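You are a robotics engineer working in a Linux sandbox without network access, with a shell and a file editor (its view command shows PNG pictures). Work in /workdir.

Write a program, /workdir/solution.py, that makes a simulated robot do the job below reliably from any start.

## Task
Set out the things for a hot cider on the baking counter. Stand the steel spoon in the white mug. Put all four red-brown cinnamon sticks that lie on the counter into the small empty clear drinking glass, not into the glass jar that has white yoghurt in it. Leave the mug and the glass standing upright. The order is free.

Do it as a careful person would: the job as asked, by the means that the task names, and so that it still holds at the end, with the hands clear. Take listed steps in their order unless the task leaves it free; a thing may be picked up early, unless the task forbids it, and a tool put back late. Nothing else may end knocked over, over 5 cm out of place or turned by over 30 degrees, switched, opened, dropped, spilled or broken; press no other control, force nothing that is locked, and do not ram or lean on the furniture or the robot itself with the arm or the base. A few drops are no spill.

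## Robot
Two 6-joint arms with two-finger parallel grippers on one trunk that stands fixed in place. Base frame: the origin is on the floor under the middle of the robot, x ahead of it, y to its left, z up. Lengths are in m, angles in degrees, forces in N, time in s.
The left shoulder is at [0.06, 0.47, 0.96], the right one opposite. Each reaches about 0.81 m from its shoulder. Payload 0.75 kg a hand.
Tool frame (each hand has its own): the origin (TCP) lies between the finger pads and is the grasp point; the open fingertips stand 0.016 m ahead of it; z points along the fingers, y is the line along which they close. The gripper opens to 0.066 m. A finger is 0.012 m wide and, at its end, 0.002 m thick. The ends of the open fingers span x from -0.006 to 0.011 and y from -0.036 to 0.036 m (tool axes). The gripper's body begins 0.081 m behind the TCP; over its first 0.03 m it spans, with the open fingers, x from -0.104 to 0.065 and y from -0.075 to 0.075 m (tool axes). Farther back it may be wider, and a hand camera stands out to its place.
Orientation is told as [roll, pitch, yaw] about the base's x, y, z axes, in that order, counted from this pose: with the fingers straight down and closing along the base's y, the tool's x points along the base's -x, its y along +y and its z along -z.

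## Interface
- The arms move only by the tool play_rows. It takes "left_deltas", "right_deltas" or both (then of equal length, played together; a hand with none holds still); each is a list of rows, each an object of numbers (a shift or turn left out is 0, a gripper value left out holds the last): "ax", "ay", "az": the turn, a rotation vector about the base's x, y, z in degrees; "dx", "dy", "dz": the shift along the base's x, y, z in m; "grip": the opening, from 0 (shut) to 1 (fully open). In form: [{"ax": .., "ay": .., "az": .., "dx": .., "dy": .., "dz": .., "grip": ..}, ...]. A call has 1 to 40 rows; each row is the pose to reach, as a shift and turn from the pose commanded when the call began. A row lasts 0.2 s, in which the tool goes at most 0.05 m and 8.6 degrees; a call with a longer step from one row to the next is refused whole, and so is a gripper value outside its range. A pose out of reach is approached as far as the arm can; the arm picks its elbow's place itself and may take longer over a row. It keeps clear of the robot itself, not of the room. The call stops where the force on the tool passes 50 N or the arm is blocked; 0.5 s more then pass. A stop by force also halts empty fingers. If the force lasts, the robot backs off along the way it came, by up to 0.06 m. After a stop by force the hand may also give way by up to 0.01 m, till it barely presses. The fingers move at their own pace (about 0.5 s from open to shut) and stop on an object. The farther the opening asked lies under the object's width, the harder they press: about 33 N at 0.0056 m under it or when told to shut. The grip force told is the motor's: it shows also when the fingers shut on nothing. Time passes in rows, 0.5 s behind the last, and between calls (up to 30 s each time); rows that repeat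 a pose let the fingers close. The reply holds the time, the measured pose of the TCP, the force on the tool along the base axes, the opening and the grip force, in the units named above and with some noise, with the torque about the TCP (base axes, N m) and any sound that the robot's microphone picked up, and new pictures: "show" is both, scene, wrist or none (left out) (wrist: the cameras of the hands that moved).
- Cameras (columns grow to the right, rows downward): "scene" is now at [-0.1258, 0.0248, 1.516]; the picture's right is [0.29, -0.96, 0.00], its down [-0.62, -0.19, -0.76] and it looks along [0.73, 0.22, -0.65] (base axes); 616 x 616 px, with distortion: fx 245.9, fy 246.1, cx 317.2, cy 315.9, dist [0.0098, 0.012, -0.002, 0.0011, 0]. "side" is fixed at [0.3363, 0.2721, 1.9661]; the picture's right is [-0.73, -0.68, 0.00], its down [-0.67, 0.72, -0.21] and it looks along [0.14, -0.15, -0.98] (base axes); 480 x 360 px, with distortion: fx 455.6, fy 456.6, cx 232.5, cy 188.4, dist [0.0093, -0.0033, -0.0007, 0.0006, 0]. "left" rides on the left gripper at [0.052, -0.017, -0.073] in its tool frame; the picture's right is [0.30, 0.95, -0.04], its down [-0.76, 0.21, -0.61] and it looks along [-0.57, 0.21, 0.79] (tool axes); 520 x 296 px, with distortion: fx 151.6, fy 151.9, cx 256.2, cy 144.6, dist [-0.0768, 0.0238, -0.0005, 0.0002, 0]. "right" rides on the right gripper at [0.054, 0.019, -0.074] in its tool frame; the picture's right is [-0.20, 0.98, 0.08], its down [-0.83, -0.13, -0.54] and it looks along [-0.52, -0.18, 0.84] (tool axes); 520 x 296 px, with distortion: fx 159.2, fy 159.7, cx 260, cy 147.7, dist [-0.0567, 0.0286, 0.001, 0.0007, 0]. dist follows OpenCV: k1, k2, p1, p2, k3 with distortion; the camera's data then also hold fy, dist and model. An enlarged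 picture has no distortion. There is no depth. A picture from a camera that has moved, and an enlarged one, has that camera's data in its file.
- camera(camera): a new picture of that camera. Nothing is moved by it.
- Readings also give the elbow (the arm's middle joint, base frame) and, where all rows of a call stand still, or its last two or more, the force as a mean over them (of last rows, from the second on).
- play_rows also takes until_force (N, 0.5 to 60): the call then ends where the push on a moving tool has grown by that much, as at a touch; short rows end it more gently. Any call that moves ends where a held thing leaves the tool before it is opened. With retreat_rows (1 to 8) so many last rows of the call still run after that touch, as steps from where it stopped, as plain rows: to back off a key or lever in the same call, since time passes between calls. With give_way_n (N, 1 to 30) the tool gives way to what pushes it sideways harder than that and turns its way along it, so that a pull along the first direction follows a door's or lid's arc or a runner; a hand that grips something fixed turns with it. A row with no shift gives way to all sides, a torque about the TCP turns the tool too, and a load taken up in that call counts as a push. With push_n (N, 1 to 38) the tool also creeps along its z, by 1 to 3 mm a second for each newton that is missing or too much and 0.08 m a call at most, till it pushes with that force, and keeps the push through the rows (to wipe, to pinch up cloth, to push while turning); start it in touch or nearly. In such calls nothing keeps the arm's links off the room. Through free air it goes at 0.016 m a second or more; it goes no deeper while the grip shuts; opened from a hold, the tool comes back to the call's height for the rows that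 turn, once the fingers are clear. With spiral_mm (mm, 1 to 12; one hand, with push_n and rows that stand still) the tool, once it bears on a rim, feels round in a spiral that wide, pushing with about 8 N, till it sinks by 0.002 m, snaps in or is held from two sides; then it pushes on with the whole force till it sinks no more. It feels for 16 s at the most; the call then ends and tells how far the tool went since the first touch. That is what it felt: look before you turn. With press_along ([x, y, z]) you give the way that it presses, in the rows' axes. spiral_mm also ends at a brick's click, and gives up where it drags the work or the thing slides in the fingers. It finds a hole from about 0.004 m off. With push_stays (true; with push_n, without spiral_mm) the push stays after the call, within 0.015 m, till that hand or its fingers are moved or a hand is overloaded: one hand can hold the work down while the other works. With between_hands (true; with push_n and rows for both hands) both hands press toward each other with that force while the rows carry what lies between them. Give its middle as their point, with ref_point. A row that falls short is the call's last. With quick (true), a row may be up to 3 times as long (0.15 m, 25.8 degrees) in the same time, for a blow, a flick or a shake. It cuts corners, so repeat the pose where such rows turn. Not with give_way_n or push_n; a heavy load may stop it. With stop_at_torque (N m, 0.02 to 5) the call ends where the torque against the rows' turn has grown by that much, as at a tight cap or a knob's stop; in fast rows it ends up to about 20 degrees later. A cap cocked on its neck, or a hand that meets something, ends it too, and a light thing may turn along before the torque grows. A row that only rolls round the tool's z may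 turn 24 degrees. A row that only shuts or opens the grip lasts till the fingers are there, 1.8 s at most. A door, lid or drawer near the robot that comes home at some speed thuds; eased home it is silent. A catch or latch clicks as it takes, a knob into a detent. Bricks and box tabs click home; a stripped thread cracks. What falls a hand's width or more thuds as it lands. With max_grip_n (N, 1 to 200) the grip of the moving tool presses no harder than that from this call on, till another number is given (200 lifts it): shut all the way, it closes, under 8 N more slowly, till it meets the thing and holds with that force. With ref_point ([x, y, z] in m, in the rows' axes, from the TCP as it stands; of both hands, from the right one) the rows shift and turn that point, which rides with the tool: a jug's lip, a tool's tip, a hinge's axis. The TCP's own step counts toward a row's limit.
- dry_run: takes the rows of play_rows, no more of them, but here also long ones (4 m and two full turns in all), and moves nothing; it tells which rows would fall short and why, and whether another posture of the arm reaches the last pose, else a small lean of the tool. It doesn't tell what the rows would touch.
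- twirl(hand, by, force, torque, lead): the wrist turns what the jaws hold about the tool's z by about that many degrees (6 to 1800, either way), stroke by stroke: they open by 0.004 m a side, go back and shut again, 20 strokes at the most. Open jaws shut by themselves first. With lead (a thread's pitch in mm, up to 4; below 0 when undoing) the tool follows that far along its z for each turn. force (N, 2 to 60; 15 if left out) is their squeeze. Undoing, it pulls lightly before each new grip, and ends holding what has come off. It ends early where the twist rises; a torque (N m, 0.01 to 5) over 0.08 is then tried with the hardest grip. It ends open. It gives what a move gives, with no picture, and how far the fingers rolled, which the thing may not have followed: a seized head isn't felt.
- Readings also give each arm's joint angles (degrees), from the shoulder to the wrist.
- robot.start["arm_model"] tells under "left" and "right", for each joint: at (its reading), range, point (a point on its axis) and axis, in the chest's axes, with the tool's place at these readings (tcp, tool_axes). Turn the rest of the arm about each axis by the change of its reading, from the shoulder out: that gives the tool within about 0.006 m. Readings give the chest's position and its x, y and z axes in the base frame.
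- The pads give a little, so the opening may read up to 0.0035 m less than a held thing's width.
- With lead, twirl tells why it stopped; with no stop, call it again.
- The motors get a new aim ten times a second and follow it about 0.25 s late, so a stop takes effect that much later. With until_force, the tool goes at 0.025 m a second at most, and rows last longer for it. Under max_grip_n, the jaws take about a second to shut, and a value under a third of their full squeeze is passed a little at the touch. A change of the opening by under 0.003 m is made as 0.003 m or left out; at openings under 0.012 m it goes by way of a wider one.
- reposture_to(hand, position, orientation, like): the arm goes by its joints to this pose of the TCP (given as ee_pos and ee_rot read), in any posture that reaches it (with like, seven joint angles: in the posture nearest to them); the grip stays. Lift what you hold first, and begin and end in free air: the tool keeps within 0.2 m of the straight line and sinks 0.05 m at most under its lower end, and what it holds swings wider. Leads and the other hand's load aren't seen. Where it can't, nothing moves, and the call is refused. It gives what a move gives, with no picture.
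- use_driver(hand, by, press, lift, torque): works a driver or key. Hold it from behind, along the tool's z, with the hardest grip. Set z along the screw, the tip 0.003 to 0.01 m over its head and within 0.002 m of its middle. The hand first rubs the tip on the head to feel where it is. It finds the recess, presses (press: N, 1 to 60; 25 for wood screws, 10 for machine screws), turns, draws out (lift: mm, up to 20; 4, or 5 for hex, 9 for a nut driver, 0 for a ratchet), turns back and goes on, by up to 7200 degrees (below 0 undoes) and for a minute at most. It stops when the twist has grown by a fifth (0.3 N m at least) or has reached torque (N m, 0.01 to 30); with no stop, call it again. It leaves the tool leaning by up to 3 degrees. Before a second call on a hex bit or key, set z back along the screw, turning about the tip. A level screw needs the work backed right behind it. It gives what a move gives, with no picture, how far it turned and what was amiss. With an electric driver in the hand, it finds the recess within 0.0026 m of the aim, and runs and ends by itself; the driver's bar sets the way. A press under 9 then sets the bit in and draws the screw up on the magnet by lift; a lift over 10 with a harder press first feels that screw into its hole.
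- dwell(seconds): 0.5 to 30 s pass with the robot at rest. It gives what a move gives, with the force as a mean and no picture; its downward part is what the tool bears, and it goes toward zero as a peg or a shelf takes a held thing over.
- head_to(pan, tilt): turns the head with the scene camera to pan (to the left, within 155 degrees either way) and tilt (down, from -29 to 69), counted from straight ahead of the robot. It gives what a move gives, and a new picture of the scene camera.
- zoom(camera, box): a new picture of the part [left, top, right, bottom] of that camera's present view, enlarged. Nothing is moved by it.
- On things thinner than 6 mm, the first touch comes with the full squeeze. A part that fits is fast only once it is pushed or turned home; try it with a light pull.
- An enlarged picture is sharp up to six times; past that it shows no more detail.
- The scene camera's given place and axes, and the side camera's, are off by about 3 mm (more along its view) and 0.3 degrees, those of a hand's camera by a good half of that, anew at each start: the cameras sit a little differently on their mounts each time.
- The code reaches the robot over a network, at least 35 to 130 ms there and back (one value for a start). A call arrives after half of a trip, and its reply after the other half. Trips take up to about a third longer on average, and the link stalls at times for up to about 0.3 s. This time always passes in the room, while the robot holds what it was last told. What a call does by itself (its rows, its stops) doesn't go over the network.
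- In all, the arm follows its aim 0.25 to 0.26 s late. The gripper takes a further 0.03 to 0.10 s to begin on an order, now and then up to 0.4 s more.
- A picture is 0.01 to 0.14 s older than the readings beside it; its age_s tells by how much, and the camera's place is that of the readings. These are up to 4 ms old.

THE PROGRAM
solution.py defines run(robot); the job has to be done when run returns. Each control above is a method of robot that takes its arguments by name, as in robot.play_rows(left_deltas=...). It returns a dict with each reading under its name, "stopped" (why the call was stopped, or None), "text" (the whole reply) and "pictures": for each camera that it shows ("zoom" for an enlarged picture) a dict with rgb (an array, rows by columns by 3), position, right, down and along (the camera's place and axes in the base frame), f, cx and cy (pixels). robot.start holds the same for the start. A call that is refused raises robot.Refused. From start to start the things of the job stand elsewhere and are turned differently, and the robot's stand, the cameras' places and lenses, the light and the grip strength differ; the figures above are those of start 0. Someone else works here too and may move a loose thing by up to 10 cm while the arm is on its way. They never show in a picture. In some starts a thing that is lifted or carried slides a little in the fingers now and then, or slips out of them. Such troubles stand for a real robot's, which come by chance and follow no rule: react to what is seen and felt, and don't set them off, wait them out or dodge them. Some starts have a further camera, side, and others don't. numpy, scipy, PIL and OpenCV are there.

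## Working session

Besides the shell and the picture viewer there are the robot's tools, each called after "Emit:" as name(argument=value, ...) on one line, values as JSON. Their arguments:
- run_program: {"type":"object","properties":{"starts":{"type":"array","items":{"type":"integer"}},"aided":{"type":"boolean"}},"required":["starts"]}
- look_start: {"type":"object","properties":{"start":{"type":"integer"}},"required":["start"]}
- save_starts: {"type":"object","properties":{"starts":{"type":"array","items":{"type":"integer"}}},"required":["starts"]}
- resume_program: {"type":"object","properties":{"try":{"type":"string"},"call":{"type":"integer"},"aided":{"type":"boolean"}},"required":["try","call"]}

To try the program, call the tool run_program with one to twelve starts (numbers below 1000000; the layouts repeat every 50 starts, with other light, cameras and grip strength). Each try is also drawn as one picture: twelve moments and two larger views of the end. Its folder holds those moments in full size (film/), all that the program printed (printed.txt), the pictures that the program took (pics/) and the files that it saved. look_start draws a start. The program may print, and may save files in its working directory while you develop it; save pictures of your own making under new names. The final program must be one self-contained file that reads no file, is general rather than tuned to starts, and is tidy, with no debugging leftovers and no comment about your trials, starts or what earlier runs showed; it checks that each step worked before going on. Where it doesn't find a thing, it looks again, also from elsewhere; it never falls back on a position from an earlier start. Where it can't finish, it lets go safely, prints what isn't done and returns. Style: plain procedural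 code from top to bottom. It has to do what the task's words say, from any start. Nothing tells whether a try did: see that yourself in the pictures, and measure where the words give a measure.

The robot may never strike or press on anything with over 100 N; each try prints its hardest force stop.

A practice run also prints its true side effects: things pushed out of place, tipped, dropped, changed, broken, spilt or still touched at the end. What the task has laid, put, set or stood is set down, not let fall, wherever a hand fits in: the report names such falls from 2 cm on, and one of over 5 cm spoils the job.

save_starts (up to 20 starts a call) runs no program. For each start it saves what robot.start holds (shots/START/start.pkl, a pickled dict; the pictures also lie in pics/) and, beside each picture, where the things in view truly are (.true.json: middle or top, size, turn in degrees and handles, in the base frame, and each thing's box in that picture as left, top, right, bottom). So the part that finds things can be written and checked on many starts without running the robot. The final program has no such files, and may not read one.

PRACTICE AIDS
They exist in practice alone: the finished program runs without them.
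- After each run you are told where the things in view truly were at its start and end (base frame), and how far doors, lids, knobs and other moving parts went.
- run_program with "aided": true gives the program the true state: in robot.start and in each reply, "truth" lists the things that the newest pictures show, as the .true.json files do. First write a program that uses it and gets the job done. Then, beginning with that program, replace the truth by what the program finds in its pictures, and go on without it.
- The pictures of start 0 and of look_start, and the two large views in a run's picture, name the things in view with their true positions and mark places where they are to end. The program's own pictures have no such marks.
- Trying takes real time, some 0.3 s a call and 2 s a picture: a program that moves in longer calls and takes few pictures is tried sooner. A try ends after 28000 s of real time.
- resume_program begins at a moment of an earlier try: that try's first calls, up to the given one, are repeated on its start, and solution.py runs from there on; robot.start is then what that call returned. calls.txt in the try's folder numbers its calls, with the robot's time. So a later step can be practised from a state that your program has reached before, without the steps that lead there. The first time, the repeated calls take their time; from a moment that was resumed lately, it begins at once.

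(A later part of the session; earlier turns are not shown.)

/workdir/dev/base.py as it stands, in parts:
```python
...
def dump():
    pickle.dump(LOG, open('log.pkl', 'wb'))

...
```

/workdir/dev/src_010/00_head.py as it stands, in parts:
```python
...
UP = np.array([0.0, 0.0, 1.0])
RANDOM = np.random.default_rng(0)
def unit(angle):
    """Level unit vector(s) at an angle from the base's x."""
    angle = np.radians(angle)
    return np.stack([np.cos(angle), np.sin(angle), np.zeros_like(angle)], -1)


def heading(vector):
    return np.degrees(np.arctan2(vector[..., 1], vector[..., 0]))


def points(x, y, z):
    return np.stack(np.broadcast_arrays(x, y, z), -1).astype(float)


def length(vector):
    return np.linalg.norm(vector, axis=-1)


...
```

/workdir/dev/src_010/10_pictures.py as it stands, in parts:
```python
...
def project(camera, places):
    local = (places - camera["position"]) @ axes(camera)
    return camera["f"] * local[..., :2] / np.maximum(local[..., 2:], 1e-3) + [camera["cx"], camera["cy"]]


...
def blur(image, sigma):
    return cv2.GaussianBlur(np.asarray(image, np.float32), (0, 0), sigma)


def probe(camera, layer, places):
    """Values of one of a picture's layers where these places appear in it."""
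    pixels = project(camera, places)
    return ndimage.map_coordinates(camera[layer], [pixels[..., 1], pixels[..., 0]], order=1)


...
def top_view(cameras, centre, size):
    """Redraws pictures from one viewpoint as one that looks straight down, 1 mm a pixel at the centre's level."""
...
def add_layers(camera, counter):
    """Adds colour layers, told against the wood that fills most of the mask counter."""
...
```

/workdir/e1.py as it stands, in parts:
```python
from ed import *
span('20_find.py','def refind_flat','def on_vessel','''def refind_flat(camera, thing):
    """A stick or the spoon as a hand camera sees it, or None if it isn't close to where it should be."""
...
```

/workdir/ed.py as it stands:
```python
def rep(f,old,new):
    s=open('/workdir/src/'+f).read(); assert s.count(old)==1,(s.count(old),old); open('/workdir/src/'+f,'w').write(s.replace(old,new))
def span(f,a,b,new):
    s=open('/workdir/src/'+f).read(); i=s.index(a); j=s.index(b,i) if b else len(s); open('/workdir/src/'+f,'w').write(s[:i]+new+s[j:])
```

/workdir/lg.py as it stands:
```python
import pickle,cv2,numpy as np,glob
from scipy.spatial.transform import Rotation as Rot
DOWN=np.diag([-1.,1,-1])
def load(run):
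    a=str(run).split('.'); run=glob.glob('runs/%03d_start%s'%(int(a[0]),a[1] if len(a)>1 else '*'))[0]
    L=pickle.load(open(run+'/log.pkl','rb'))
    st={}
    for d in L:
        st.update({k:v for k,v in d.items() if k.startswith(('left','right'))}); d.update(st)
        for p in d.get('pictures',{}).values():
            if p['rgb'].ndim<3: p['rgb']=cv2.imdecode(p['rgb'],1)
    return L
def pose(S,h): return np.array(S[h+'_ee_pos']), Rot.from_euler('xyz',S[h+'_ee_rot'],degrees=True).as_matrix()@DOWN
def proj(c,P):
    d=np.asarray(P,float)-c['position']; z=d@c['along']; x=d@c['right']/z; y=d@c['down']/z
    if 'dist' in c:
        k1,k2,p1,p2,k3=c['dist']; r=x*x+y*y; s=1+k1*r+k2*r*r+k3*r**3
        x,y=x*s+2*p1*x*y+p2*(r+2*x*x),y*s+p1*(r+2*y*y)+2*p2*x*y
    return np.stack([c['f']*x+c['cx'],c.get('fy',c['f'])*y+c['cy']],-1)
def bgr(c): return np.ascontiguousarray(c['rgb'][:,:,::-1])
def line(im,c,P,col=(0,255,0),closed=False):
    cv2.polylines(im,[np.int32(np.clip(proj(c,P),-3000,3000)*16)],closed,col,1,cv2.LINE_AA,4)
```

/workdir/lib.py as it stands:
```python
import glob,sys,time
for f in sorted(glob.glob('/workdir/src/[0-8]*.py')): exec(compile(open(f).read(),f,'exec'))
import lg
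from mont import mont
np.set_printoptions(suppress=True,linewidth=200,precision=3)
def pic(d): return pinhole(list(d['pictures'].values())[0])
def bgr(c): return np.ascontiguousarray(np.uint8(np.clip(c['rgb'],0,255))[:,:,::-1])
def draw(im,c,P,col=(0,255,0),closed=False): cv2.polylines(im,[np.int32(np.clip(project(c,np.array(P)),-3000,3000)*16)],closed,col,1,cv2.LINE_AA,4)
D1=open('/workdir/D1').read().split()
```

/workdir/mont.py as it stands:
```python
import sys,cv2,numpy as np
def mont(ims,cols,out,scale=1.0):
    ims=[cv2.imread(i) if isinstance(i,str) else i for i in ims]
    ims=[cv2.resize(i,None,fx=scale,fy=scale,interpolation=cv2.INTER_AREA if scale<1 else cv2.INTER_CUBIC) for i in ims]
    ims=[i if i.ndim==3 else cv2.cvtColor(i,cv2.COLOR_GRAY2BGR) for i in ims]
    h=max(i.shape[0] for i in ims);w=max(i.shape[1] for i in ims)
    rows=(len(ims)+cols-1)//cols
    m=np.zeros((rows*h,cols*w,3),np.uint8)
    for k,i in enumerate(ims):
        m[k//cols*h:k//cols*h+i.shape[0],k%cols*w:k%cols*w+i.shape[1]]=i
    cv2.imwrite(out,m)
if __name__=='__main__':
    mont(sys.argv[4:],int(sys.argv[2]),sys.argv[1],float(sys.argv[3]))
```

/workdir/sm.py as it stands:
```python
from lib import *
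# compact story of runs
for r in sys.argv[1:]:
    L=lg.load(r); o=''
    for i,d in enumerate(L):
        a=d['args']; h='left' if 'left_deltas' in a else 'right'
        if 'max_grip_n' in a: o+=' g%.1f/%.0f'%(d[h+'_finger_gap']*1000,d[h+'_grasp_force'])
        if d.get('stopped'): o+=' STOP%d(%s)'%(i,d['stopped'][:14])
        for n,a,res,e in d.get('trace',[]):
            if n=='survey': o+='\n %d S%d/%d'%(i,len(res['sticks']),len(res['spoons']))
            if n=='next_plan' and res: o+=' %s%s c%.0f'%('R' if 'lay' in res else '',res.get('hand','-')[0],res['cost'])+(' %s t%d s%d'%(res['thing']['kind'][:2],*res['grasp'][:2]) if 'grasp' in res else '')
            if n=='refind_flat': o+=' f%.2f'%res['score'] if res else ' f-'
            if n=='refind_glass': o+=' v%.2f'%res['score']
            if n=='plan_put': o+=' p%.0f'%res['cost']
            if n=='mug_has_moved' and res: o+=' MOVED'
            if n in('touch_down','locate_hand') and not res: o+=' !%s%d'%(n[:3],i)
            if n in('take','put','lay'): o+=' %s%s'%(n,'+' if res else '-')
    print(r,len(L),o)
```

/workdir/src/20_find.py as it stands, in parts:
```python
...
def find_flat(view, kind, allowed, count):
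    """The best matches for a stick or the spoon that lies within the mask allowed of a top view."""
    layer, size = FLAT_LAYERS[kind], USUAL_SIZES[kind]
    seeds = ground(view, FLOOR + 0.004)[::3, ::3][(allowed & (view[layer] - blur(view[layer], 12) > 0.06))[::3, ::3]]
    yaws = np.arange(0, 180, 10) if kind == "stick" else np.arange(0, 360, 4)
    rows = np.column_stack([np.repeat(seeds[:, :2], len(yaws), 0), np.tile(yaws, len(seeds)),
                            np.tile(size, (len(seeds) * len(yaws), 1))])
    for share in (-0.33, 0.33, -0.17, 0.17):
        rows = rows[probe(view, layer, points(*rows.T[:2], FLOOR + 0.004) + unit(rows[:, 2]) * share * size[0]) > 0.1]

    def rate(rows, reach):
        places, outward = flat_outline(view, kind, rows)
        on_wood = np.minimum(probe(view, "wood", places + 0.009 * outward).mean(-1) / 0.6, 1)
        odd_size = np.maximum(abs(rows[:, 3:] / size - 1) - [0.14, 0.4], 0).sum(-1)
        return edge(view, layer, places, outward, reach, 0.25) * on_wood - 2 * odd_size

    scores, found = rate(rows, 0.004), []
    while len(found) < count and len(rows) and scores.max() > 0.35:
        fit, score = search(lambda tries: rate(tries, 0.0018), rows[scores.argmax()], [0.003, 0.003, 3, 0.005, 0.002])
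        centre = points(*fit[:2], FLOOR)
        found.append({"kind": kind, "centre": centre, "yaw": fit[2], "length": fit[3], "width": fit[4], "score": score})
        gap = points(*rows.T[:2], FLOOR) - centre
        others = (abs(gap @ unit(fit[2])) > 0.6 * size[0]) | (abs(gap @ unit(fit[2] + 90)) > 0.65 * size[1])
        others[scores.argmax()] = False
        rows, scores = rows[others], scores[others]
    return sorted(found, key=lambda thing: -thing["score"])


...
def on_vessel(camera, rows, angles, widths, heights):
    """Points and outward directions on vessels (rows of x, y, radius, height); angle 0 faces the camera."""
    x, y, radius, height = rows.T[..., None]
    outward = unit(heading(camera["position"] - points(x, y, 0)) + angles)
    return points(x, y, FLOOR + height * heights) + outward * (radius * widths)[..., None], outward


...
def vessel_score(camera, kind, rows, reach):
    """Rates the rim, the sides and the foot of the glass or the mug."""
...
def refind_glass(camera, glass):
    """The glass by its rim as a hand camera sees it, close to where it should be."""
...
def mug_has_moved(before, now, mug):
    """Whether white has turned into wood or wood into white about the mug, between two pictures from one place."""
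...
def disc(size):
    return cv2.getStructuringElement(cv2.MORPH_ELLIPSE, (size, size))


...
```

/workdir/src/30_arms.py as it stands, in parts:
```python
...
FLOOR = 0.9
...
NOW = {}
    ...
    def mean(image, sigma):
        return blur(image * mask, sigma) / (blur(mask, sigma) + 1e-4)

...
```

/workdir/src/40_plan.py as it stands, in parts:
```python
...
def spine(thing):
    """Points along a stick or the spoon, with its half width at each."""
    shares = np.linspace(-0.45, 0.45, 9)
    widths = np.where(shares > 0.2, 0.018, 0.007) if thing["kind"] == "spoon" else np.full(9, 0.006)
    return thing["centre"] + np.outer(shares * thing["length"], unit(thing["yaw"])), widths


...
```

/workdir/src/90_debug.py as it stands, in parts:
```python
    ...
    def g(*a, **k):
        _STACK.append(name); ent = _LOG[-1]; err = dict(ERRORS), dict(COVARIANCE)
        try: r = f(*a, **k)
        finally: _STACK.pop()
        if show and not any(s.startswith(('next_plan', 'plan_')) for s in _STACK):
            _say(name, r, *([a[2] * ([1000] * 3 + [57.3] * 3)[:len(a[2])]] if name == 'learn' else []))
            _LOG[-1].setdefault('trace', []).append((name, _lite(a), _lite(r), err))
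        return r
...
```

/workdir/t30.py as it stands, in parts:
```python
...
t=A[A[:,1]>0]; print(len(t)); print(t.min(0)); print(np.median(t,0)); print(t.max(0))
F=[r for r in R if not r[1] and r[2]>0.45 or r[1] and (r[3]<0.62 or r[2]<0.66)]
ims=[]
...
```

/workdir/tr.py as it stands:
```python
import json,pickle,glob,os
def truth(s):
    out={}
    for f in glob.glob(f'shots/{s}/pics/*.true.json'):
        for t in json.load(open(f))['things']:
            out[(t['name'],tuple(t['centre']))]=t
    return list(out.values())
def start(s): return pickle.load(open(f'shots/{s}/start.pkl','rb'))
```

View /workdir/v/a.png

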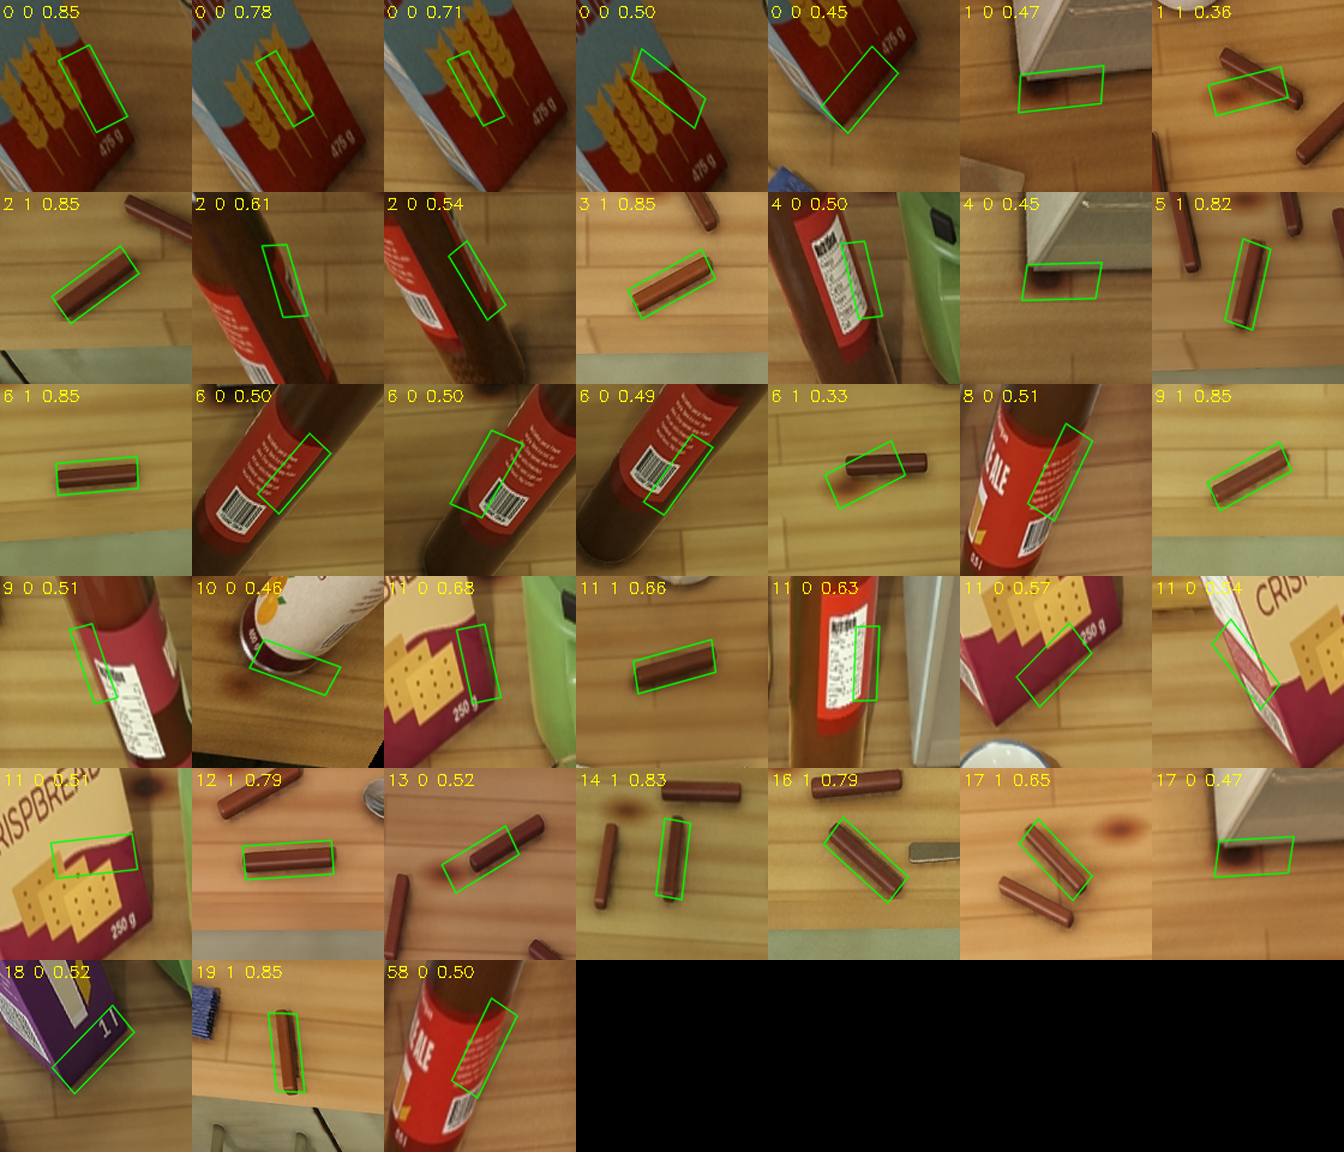

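```bash
cd /workdir; python3 - <<'E'
from ed import *
rep('20_find.py','''        centre = points(*fit[:2], FLOOR)
        found.append({"kind": kind, "centre": centre, "yaw": fit[2], "length": fit[3], "width": fit[4], "score": score})
''','''        centre = points(*fit[:2], FLOOR)
        found.append({"kind": kind, "centre": centre, "yaw": fit[2], "length": fit[3], "width": fit[4], "score": score})
        if kind == "stick":  # Labels and knots in the wood are redder or more mottled than a stick.
            red = probe(view, "red", spine(found[-1])[0][1:-1] + 0.006 * UP)
            found[-1]["score"] -= 3 * max(np.median(red) - 0.58, 0) + 2 * max(red.std() - 0.05, 0)
''')
rep('20_find.py','probe(view, "wood", places + 0.009 * outward).mean(-1) / 0.6','probe(view, "bare", places + 0.009 * outward).mean(-1) / 0.5')
E
sed -i 's/r\[2\]>0.45 or r\[1\] and (r\[3\]<0.62 or r\[2\]<0.66)/r[2]>0.38 or r[1] and r[2]<0.7/' t30.py; python3 t30.py
```

```text
s true score ring len wid red light yellow sd
88
[ 0.     1.     0.21   0.5    0.061  0.008  0.195 -0.995 -0.278  0.004]
[10.     1.     0.82   0.939  0.071  0.011  0.364 -0.63  -0.109  0.025]
[58.     1.     0.906  1.     0.076  0.013  0.505 -0.255  0.32   0.11 ]
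[ 0.     1.     0.21   0.874  0.062  0.009  0.297 -0.631  0.011  0.11 ]
[ 1.     0.     0.451  0.694  0.061  0.011  0.211 -0.91  -0.054  0.075]
[ 1.     0.     0.443  0.583  0.061  0.01   0.407 -0.976 -1.344  0.026]
[ 1.     0.     0.436  0.667  0.073  0.007  0.358 -1.119 -1.248  0.019]
[ 1.     1.     0.356  0.917  0.061  0.008  0.318 -0.531 -0.     0.048]
[ 3.     0.     0.403  0.694  0.068  0.011  0.176 -0.94  -0.042  0.066]
[ 4.     0.     0.404  0.722  0.061  0.01   0.228 -0.854 -0.046  0.072]
[ 5.     0.     0.405  0.722  0.061  0.011  0.217 -0.969 -0.014  0.074]
[ 6.     0.     0.383  0.389  0.061  0.011  0.227 -1.073 -0.085  0.101]
[ 6.     1.     0.309  1.     0.061  0.013  0.289 -0.72  -0.042  0.06 ]
[ 7.     0.     0.38   0.673  0.067  0.01   0.162 -1.03  -0.018  0.061]
[ 8.     0.     0.414  0.694  0.061  0.011  0.174 -1.016 -0.054  0.071]
[11.     1.     0.655  1.     0.068  0.009  0.367 -0.938 -0.066  0.011]
[11.     0.     0.503  0.468  0.061  0.007  0.436 -0.25   0.286  0.075]
[11.     0.     0.484  0.5    0.065  0.01   0.242 -0.224 -0.407  0.071]
[12.     0.     0.439  0.667  0.061  0.011  0.184 -1.077 -0.041  0.061]
[13.     0.     0.384  0.929  0.061  0.009  0.385 -0.806 -0.193  0.107]
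[15.     0.     0.449  0.667  0.066  0.01   0.23  -1.041  0.024  0.06 ]
[15.     0.     0.421  0.5    0.061  0.011  0.358 -0.898 -0.942  0.135]
[15.     0.     0.393  0.389  0.064  0.01   0.131 -0.678  0.026  0.03 ]
[16.     0.     0.403  0.722  0.062  0.011  0.194 -0.95  -0.043  0.062]
[17.     1.     0.686  0.893  0.066  0.01   0.195 -0.42  -0.215  0.018]
[17.     1.     0.654  1.     0.065  0.011  0.302 -0.597 -0.133  0.011]
[17.     0.     0.403  0.694  0.061  0.009  0.28  -1.028 -0.056  0.101]
[19.     0.     0.384  0.682  0.066  0.011  0.155 -1.086 -0.016  0.071]
```

```bash
cd /workdir; cat > t31.py <<'E'
# cache surveys: vessel zooms + results + outer zooms
from lib import *
import os,pickle
out=[]
for d in sorted(os.listdir('runs')):
    n,s=d.split('_start')
    if int(n)<9: continue
    r='%d.%s'%(int(n),s); L=lg.load(r); ev=None; outer=[]
    for i,e in enumerate(L):
        if e['tag']=='put/zoomscene': outer.append(pic(e))
        for nm,a,res,_ in e.get('trace',[]):
            if nm=='put' and res: ev=a[3]['kind']
            if nm=='survey':
                j=i
                while L[j-1]['tag'].startswith('survey'): j-=1
                Z=[pic(x) for x in L[j:i+1] if 'zoom' in x['tag']]
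                out.append(dict(run=r,i=i,event=ev,glass=res['glass'],mug=res['mug'],zooms=Z,outer=outer,eye=pic(L[1])['position'])); ev=None; outer=[]
pickle.dump(out,open('dev/surveys.pkl','wb')); print(len(out))
for k in('glass','mug'): print(k,np.sort([o[k]['score'] for o in out])[[0,1,2,3,5,8,12,20,60,-1]])
E
python3 t31.py; ls -la dev/surveys.pkl; df -h . | tail -1
```

```text
213
glass [0.577 0.598 0.602 0.603 0.605 0.659 0.666 0.674 0.734 0.886]
mug [0.574 0.574 0.575 0.576 0.603 0.623 0.626 0.645 0.67  0.784]
-rw-r--r-- 1 agent agent 1315495232 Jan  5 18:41 dev/surveys.pkl
/dev/vda        252G  6.0G   76G   8% /
```

```bash
cd /workdir; cat > t32.py <<'E'
from lib import *
import pickle
S=pickle.load(open('dev/surveys.pkl','rb'))
ims=[];out=[]
for o in S:
    NOW['eye']=o['eye']; o2={k:o[k] for k in('run','event','glass','mug','eye')}
    for kind,cam in zip(('glass','mug'),o['zooms'][3:]):
        v=o[kind]
        view = top_view([cam], v["centre"] + 0.06 * unit(heading(v['centre'] - NOW["eye"])), (320,320))
        view['rgb']=np.uint8(view['rgb']+0.5); o2[kind+'v']=view
    out.append(o2)
pickle.dump(out,open('dev/close.pkl','wb'))
E
python3 t32.py; cat > t33.py <<'E'
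from lib import *
import pickle
S=pickle.load(open('dev/close.pkl','rb'))
def content(view,vessel):
    rows=np.r_[vessel['centre'][:2],vessel['size']]
    if vessel['kind']=='glass':
        shell=on_vessel(view,rows,np.arange(0,360,10),0.95,np.arange(36)%2)[0]; m=view['red']>0.12
    else:
        shell=on_vessel(view,rows,np.arange(0,360,10),0.8,1)[0]; m=cv2.morphologyEx(view['light'],cv2.MORPH_BLACKHAT,disc(21))>0.3
    mask=cv2.fillConvexPoly(np.zeros(m.shape,np.uint8),cv2.convexHull(np.int32(project(view,shell))),1)>0
    return (m&mask)
last=None;ims=[]
for k,o in enumerate(S):
    if o['run']!=last: print('\n',o['run'],end=' '); last=o['run']
    c=[content(add_layers(o[kind+'v'],True),o[kind]) for kind in('glass','mug')]
    print('%s%d/%d'%({None:'',"stick":'+','spoon':'*'}[o['event']],c[0].sum(),c[1].sum()),end=' ')
    if k+1==len(S) or S[k+1]['run']!=last:
        for kind in('glass','mug'): ims.append(bgr(o[kind+'v'])[20:280,70:250])
mont(ims,10,'v/a.png',0.8)
E
python3 t33.py
```

```text
 9.1 1/62 4/71 +1375/61 +2929/63 +3198/68 3208/68 3207/64 3206/69 3211/61 3199/67 3207/61 3192/68 3192/67 3201/64 3202/72 3203/65 3204/67 
 9.10 184/0 +931/0 941/0 928/0 943/0 936/0 946/0 944/0 937/0 948/0 930/0 932/0 931/0 937/0 934/0 933/0 944/0 
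 9.13 127/33 +1419/32 1415/32 1419/32 1420/33 +2519/32 +2824/32 +3235/32 *3229/239 
 9.14 65/0 66/0 +677/0 676/0 674/0 671/0 671/0 673/0 676/0 669/0 672/0 +1408/0 1416/0 +2504/0 +3203/0 *3196/332 
 9.2 0/75 0/83 0/76 0/73 +1329/75 +2195/80 2198/75 +3064/77 3063/85 3060/82 3056/75 3053/87 3062/85 3065/80 3061/84 3060/83 3060/83 
 9.5 43/18 +1235/18 +2673/18 +3434/18 +3512/18 *3502/613 
 9.58 0/0 +1533/0 +2989/0 2989/0 2997/0 2992/0 2999/0 2994/0 2993/0 2991/0 2992/0 2994/0 2991/0 2992/0 2994/0 2988/0 2991/0 
 9.7 0/126 0/124 0/126 +1583/126 1584/125 1590/125 1594/127 1590/126 1590/125 1586/124 1590/124 1584/126 1584/124 1587/126 1589/128 1587/127 1584/124 
 10.1 2/62 +1331/66 +2656/62 +3746/72 +3544/60 3552/73 *3552/899 
 10.10 177/0 +1027/0 +2364/0 +3220/0 3226/0 +4212/0 *4214/248 
 10.11 1/0 +948/0 +1590/0 +2393/0 2394/0 2397/0 +2940/0 *2949/0 
 10.17 0/0 +780/0 +1927/0 1931/0 +2751/0 2753/0 2635/0 +2819/0 *2837/216 
 10.19 0/108 0/110 +454/110 +1150/108 +1965/112 +2401/108 *2393/378 
 10.58 0/0 +1593/1 +2870/1 2876/0 +3624/1 3633/0 +3848/0 *3865/1 
 10.7 0/126 0/124 +1423/125 +2954/125 +3532/125 3522/123 +3771/121 *3776/257 
 11.0 43/19 +1817/15 +2900/21 +4125/21 +4787/21 
 11.1 2/61 +1383/69 1385/58 +2636/68 +3056/71 +3204/72 3208/61 *3201/482 
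 11.15 0/51 +1145/50 +1682/51 +2044/50 +2545/50 2539/52 *2546/363 
 11.18 0/0 +1408/0 1412/0 +2930/0 +3181/0 +3400/0 *3397/147 
 11.19 0/108 +824/108 +1748/111 1775/109 +1871/109 +2432/110 *2438/508 
 11.8 0/0 0/0 +1539/0 1539/0 +2325/0 2329/0 +3125/0 +4194/0 *4185/0 
```

View /workdir/v/a.png

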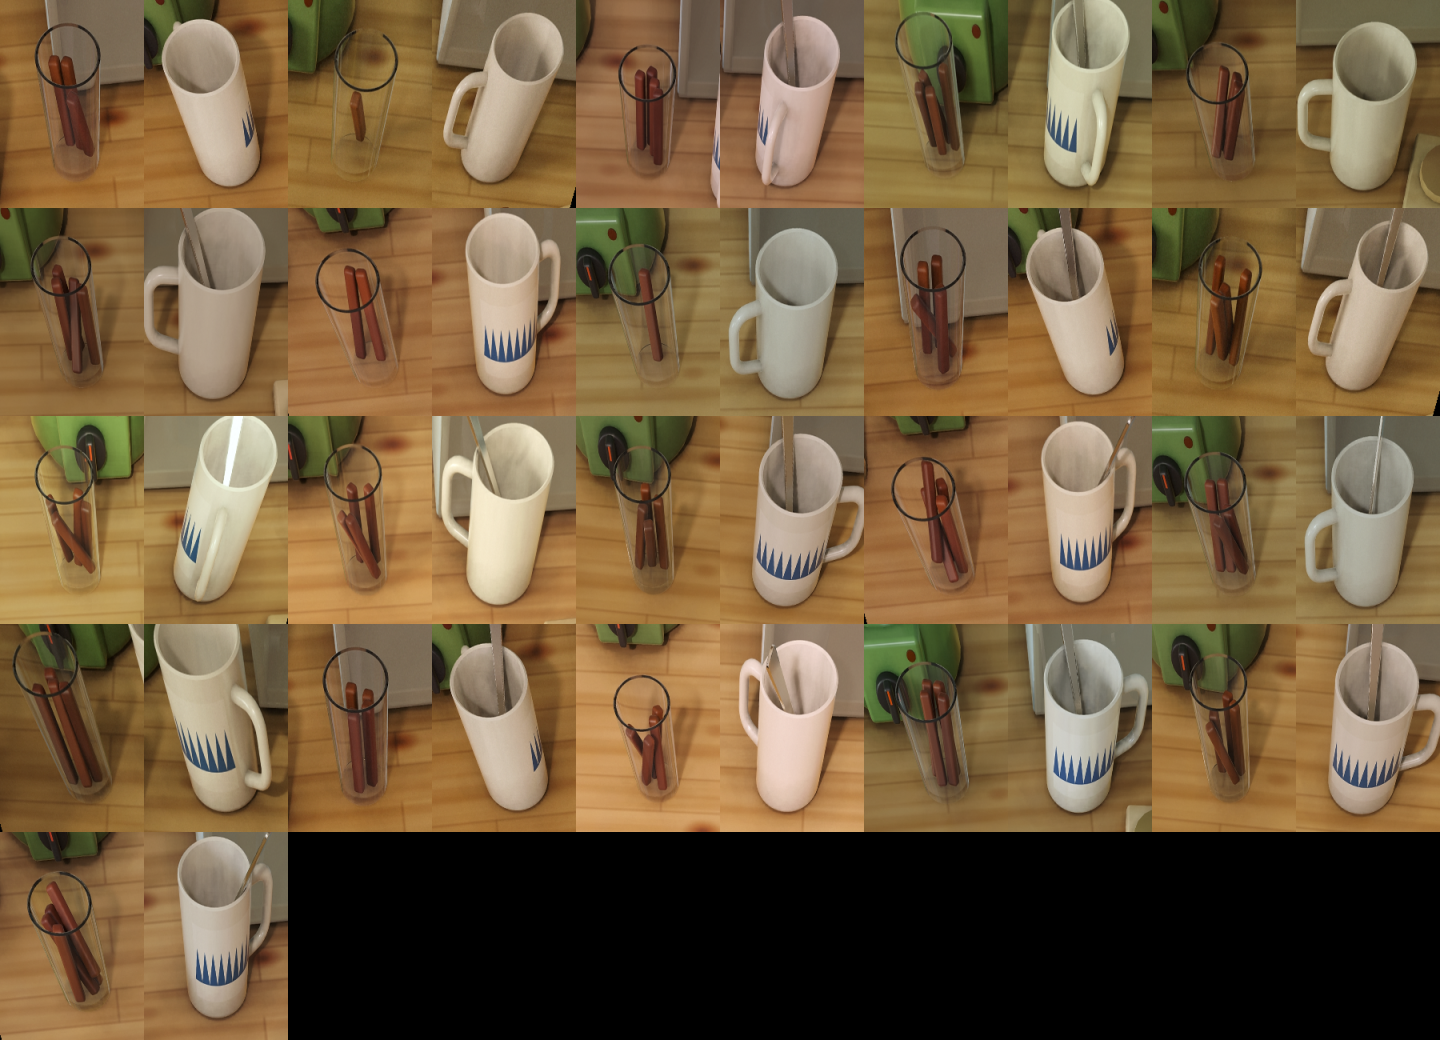

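```bash
cd /workdir; cat > t34.py <<'E'
from lib import *
import pickle
S=pickle.load(open('dev/close.pkl','rb'))
def changed(before,now):
    views=[add_layers(top_view([v['view']],now['centre']+UP*now['size'][1]*(0.5 if now['kind']=='glass' else 1),(150,150)),True) for v in (before,now)]
    rows=np.r_[now['centre'][:2],now['size']]
    shell=on_vessel(views[0],rows,np.arange(0,360,10),1.05,np.arange(36)%2)[0]
    mask=cv2.fillConvexPoly(np.zeros((150,150),np.uint8),cv2.convexHull(np.int32(project(views[0],shell))),1)>0
    d=np.log(blur(views[0]['rgb'],1)+4)-np.log(blur(views[1]['rgb'],1)+4)
    d=abs(d-np.median(d,(0,1))).max(-1)
    return (d[mask]>0.12).sum()
last=None
for k,o in enumerate(S):
    for kind in('glass','mug'): o[kind]['view']=o[kind+'v']
    if o['run']!=last: print('\n',o['run'],end=' '); last=o['run']; continue
    print('%s%d/%d'%({None:'',"stick":'+','spoon':'*'}[o['event']],*[changed(S[k-1][kind],o[kind]) for kind in('glass','mug')]),end=' ')
E
python3 t34.py; cat > t35.py <<'E'
from lib import *
import pickle
S=pickle.load(open('dev/surveys.pkl','rb')); C=pickle.load(open('dev/close.pkl','rb'))
G=[];M=[]
for k,o in enumerate(S):
    if not o['outer']: continue
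    p=S[k-1]; cam=o['outer'][0]
    if o['event']=='spoon':
        row=[]
        for d in (0,0.005,0.008,0.012,0.02,0.05,0.1):
            sh=d*unit(RANDOM.random()*360); b=dict(p['zooms'][4]); b['position']=b['position']+sh
            row.append(int(mug_has_moved(b,cam,dict(p['mug'],centre=p['mug']['centre']+sh))))
        M.append(row)
    else:
        row=[]
        for d in (0,0.01,0.02,0.03,0.05,0.1):
            sh=d*unit(RANDOM.random()*360); g=refind_glass(cam,dict(p['glass'],centre=p['glass']['centre']+sh))
            row.append((g['score'],length(g['centre']-p['glass']['centre'])))
        G.append(row)
G=np.array(G); print(np.mean(M,0))
print('true',np.sort(G[:,0,0])[:8],np.sort(G[:,0,1])[-8:])
for j in range(1,6):
    w=G[:,j,1]>0.004; print(j,w.mean(),np.sort(G[w,j,0])[-6:])
E
python3 t35.py
```

```text
 9.1 0/0 +1869/0 +2691/0 +937/0 1/0 2/0 0/0 7/0 4/0 0/0 0/0 6/0 4/0 0/0 3/0 2/0 
 9.10 +871/0 3/0 2/0 1/0 1/0 4/0 0/0 0/0 0/0 0/0 0/0 0/0 0/0 0/1 0/0 3/0 
 9.13 +1625/0 0/0 0/0 0/0 +1505/0 +4530/0 +1157/0 *0/2496 
 9.14 83/0 +738/0 0/0 0/0 0/0 0/0 0/0 0/0 0/0 0/0 +1441/0 0/0 +2053/0 +1649/0 *0/1973 
 9.2 0/0 0/0 0/0 +1527/0 +2622/0 0/0 +1821/0 0/0 0/0 0/0 0/0 0/0 0/0 0/0 0/0 0/0 
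 9.5 +1647/0 +1854/0 +2716/0 +3961/0 *0/1319 
 9.58 +1948/0 +2001/0 0/0 0/0 0/0 0/0 0/0 0/0 1/0 0/0 0/0 0/0 0/0 0/0 0/0 0/0 
 9.7 3/0 0/0 +2005/0 0/0 0/0 0/0 0/0 0/0 0/0 0/0 0/0 0/0 0/0 0/0 0/0 0/0 
 10.1 +1728/0 +1737/0 +2007/0 +8691/0 1/0 *0/2939 
 10.10 +1012/0 +2446/0 +3244/0 139/0 +2418/0 *47/2028 
 10.11 +1078/0 +1929/0 +1109/0 0/0 0/0 +1979/0 *0/764 
 10.17 +885/0 +1309/0 0/0 +1217/0 0/0 1871/0 +4155/0 *0/1589 
 10.19 2/0 +798/0 +1345/0 +1625/0 +2114/0 *0/2588 
 10.58 +2020/0 +2914/0 0/0 +2202/0 0/0 +7113/0 *0/460 
 10.7 1/0 +1933/0 +2515/0 +1250/0 0/0 +1862/0 *0/1961 
 11.0 +2228/0 +2570/0 +3125/0 +2995/0 
 11.1 +1841/0 0/0 +1898/0 +1933/0 +1138/0 0/0 *0/2944 
 11.15 +1473/0 +1544/0 +974/0 +2078/0 0/0 *0/2008 
 11.18 +1781/0 0/0 +1940/0 +2087/0 +1630/0 *0/2375 
 11.19 +2470/0 +2122/0 64/0 +1075/0 +2927/0 *0/2970 
 11.8 0/0 +2190/0 0/0 +4297/0 0/0 +3044/0 +2685/0 *0/491 [0.    0.    0.533 1.    1.    1.    1.   ]
true [0.203 0.351 0.371 0.383 0.389 0.394 0.397 0.398] [0.001 0.001 0.001 0.001 0.001 0.001 0.001 0.006]
1 0.05333333333333334 [0.233 0.393 0.41  0.444]
2 0.4266666666666667 [0.334 0.391 0.413 0.419 0.441 0.461]
3 0.8266666666666667 [0.35  0.358 0.361 0.385 0.418 0.463]
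4 0.9733333333333334 [0.385 0.386 0.387 0.389 0.408 0.411]
5 1.0 [0.294 0.31  0.311 0.313 0.345 0.357]
```

```bash
cd /workdir; cat > t35.py <<'E'
from lib import *
import pickle
S=pickle.load(open('dev/surveys.pkl','rb'))
G={'glass':[],'mug':[]}; ims=[]
for k,o in enumerate(S):
    if not o['outer']: continue
    p=S[k-1]; cam=o['outer'][0]; kind='mug' if o['event']=='spoon' else 'glass'; v=p[kind]
    view = add_layers(top_view([cam], v["centre"] + 0.06 * unit(heading(v['centre'] - o["eye"])), (320,320)),True)
    row=[]
    for d in (0,0.004,0.008,0.012,0.02,0.03,0.05):
        rows=np.array([np.r_[(v['centre']+d*unit(a))[:2],v['size']] for a in range(0,360,30)])
        row.append(vessel_score(view,kind,rows,0.0015).max()/v['score'])
    G[kind].append(row); ims.append((row[0],bgr(view)[:,60:260]))
for k,g in G.items(): print(k); print(np.sort(g,0)[[0,1,2,len(g)//2,-3,-2,-1]])
mont([i for _,i in sorted(ims,key=lambda x:x[0])[:7]],7,'v/a.png',1)
E
python3 t35.py; cat > t36.py <<'E'
from lib import *
import os
G=[]
for r in '11.0 11.1 11.15 11.18 11.19 11.8'.split():
    L=lg.load(r); NOW['eye']=pic(L[1])['position']
    for i,d in enumerate(L):
        for n,a,res,e in d.get('trace',[]):
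            if n=='refind_glass':
                h=d['args']['camera']
                if d[h+'_finger_gap']>0.03: continue
                cam=dict(a[0],rgb=pic(d)['rgb']); row=[]
                for dd in (0,0.01,0.02,0.03,0.05,0.1):
                    sh=dd*unit(RANDOM.random()*360); g=refind_glass(cam,dict(a[1],centre=a[1]['centre']+sh))
                    row.append((g['score'],length(g['centre']-res['centre']),length(g['centre']-a[1]['centre'])))
                G.append(row)
G=np.array(G)
print('true',np.sort(G[:,0,0])[:8],np.sort(G[:,0,2])[-8:])
for j in range(1,6):
    w=G[:,j,1]>0.004; print(j,w.mean(),np.sort(G[w,j,0])[-6:])
E
python3 t36.py
```

```text
glass
[[0.248 0.291 0.281 0.216 0.113 0.118 0.095]
 [0.59  0.38  0.305 0.223 0.134 0.126 0.104]
 [0.599 0.449 0.314 0.242 0.141 0.133 0.114]
 [0.786 0.53  0.475 0.351 0.21  0.197 0.211]
 [0.947 0.658 0.562 0.468 0.356 0.322 0.344]
 [0.97  0.681 0.568 0.489 0.366 0.329 0.347]
 [0.976 0.7   0.63  0.512 0.369 0.382 0.354]]
mug
[[0.418 0.198 0.087 0.086 0.048 0.035 0.02 ]
 [0.449 0.262 0.13  0.107 0.068 0.042 0.022]
 [0.512 0.265 0.153 0.111 0.073 0.055 0.033]
 [0.847 0.4   0.199 0.152 0.138 0.084 0.076]
 [0.956 0.451 0.261 0.321 0.244 0.229 0.143]
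 [0.974 0.46  0.27  0.347 0.284 0.252 0.175]
 [0.975 0.494 0.303 0.355 0.342 0.317 0.196]]
true [0.621 0.622 0.623 0.624 0.638 0.638 0.651 0.655] [0.001 0.001 0.001 0.001 0.002 0.002 0.002 0.002]
1 0.0 []
2 0.4166666666666667 [0.23  0.232 0.239 0.294 0.297 0.299]
3 0.7083333333333334 [0.249 0.251 0.289 0.294 0.295 0.33 ]
4 0.875 [0.201 0.207 0.244 0.249 0.292 0.297]
5 1.0 [0.143 0.143 0.157 0.159 0.212 0.215]
```

View /workdir/v/a.png

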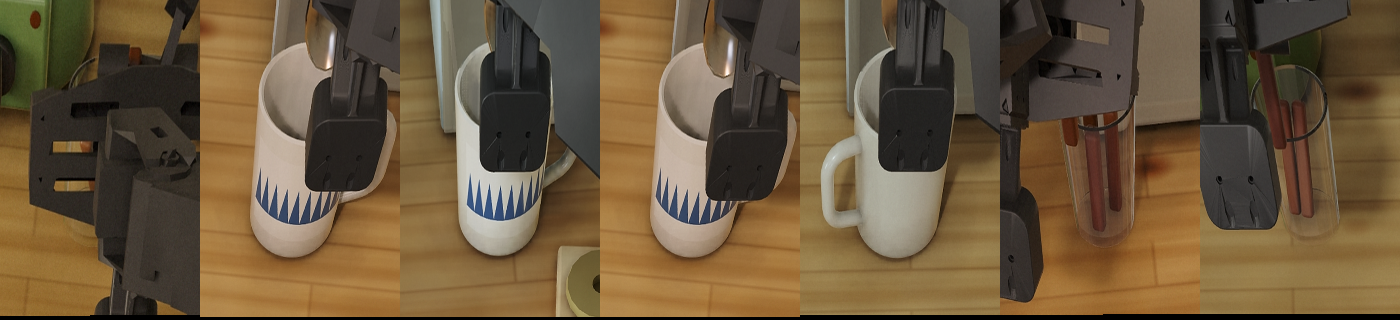

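```bash
cd /workdir; python3 sm.py 9.{1,10,13,14,2,5,58,7} 10.{1,10,11,17,19,58,7} 11.{0,1,15,18,19,8} > /tmp/sm.txt; grep -n '!\|STOP\|^[0-9]' /tmp/sm.txt | cut -c1-150 | head -70; rm dev/surveys.pkl; cp -r src dev/src_011
```

```text
1:9.1 253 
19:9.10 206 
37:9.13 217 
47:9.14 287 
64:9.2 338 
82:9.5 166 
89:9.58 326 
107:9.7 318 
125:10.1 189 
133:10.10 187 
141:10.11 209 
150:10.17 236 
160:10.19 191 
161: 10 S4/1 l c3 st t45 s0 f0.82 f0.82 !tou19 take-
168:10.58 224 
177:10.7 205 
186:11.0 156 
192:11.1 216 
201:11.15 215 
209:11.18 198 
217:11.19 210 
225:11.8 246 
```

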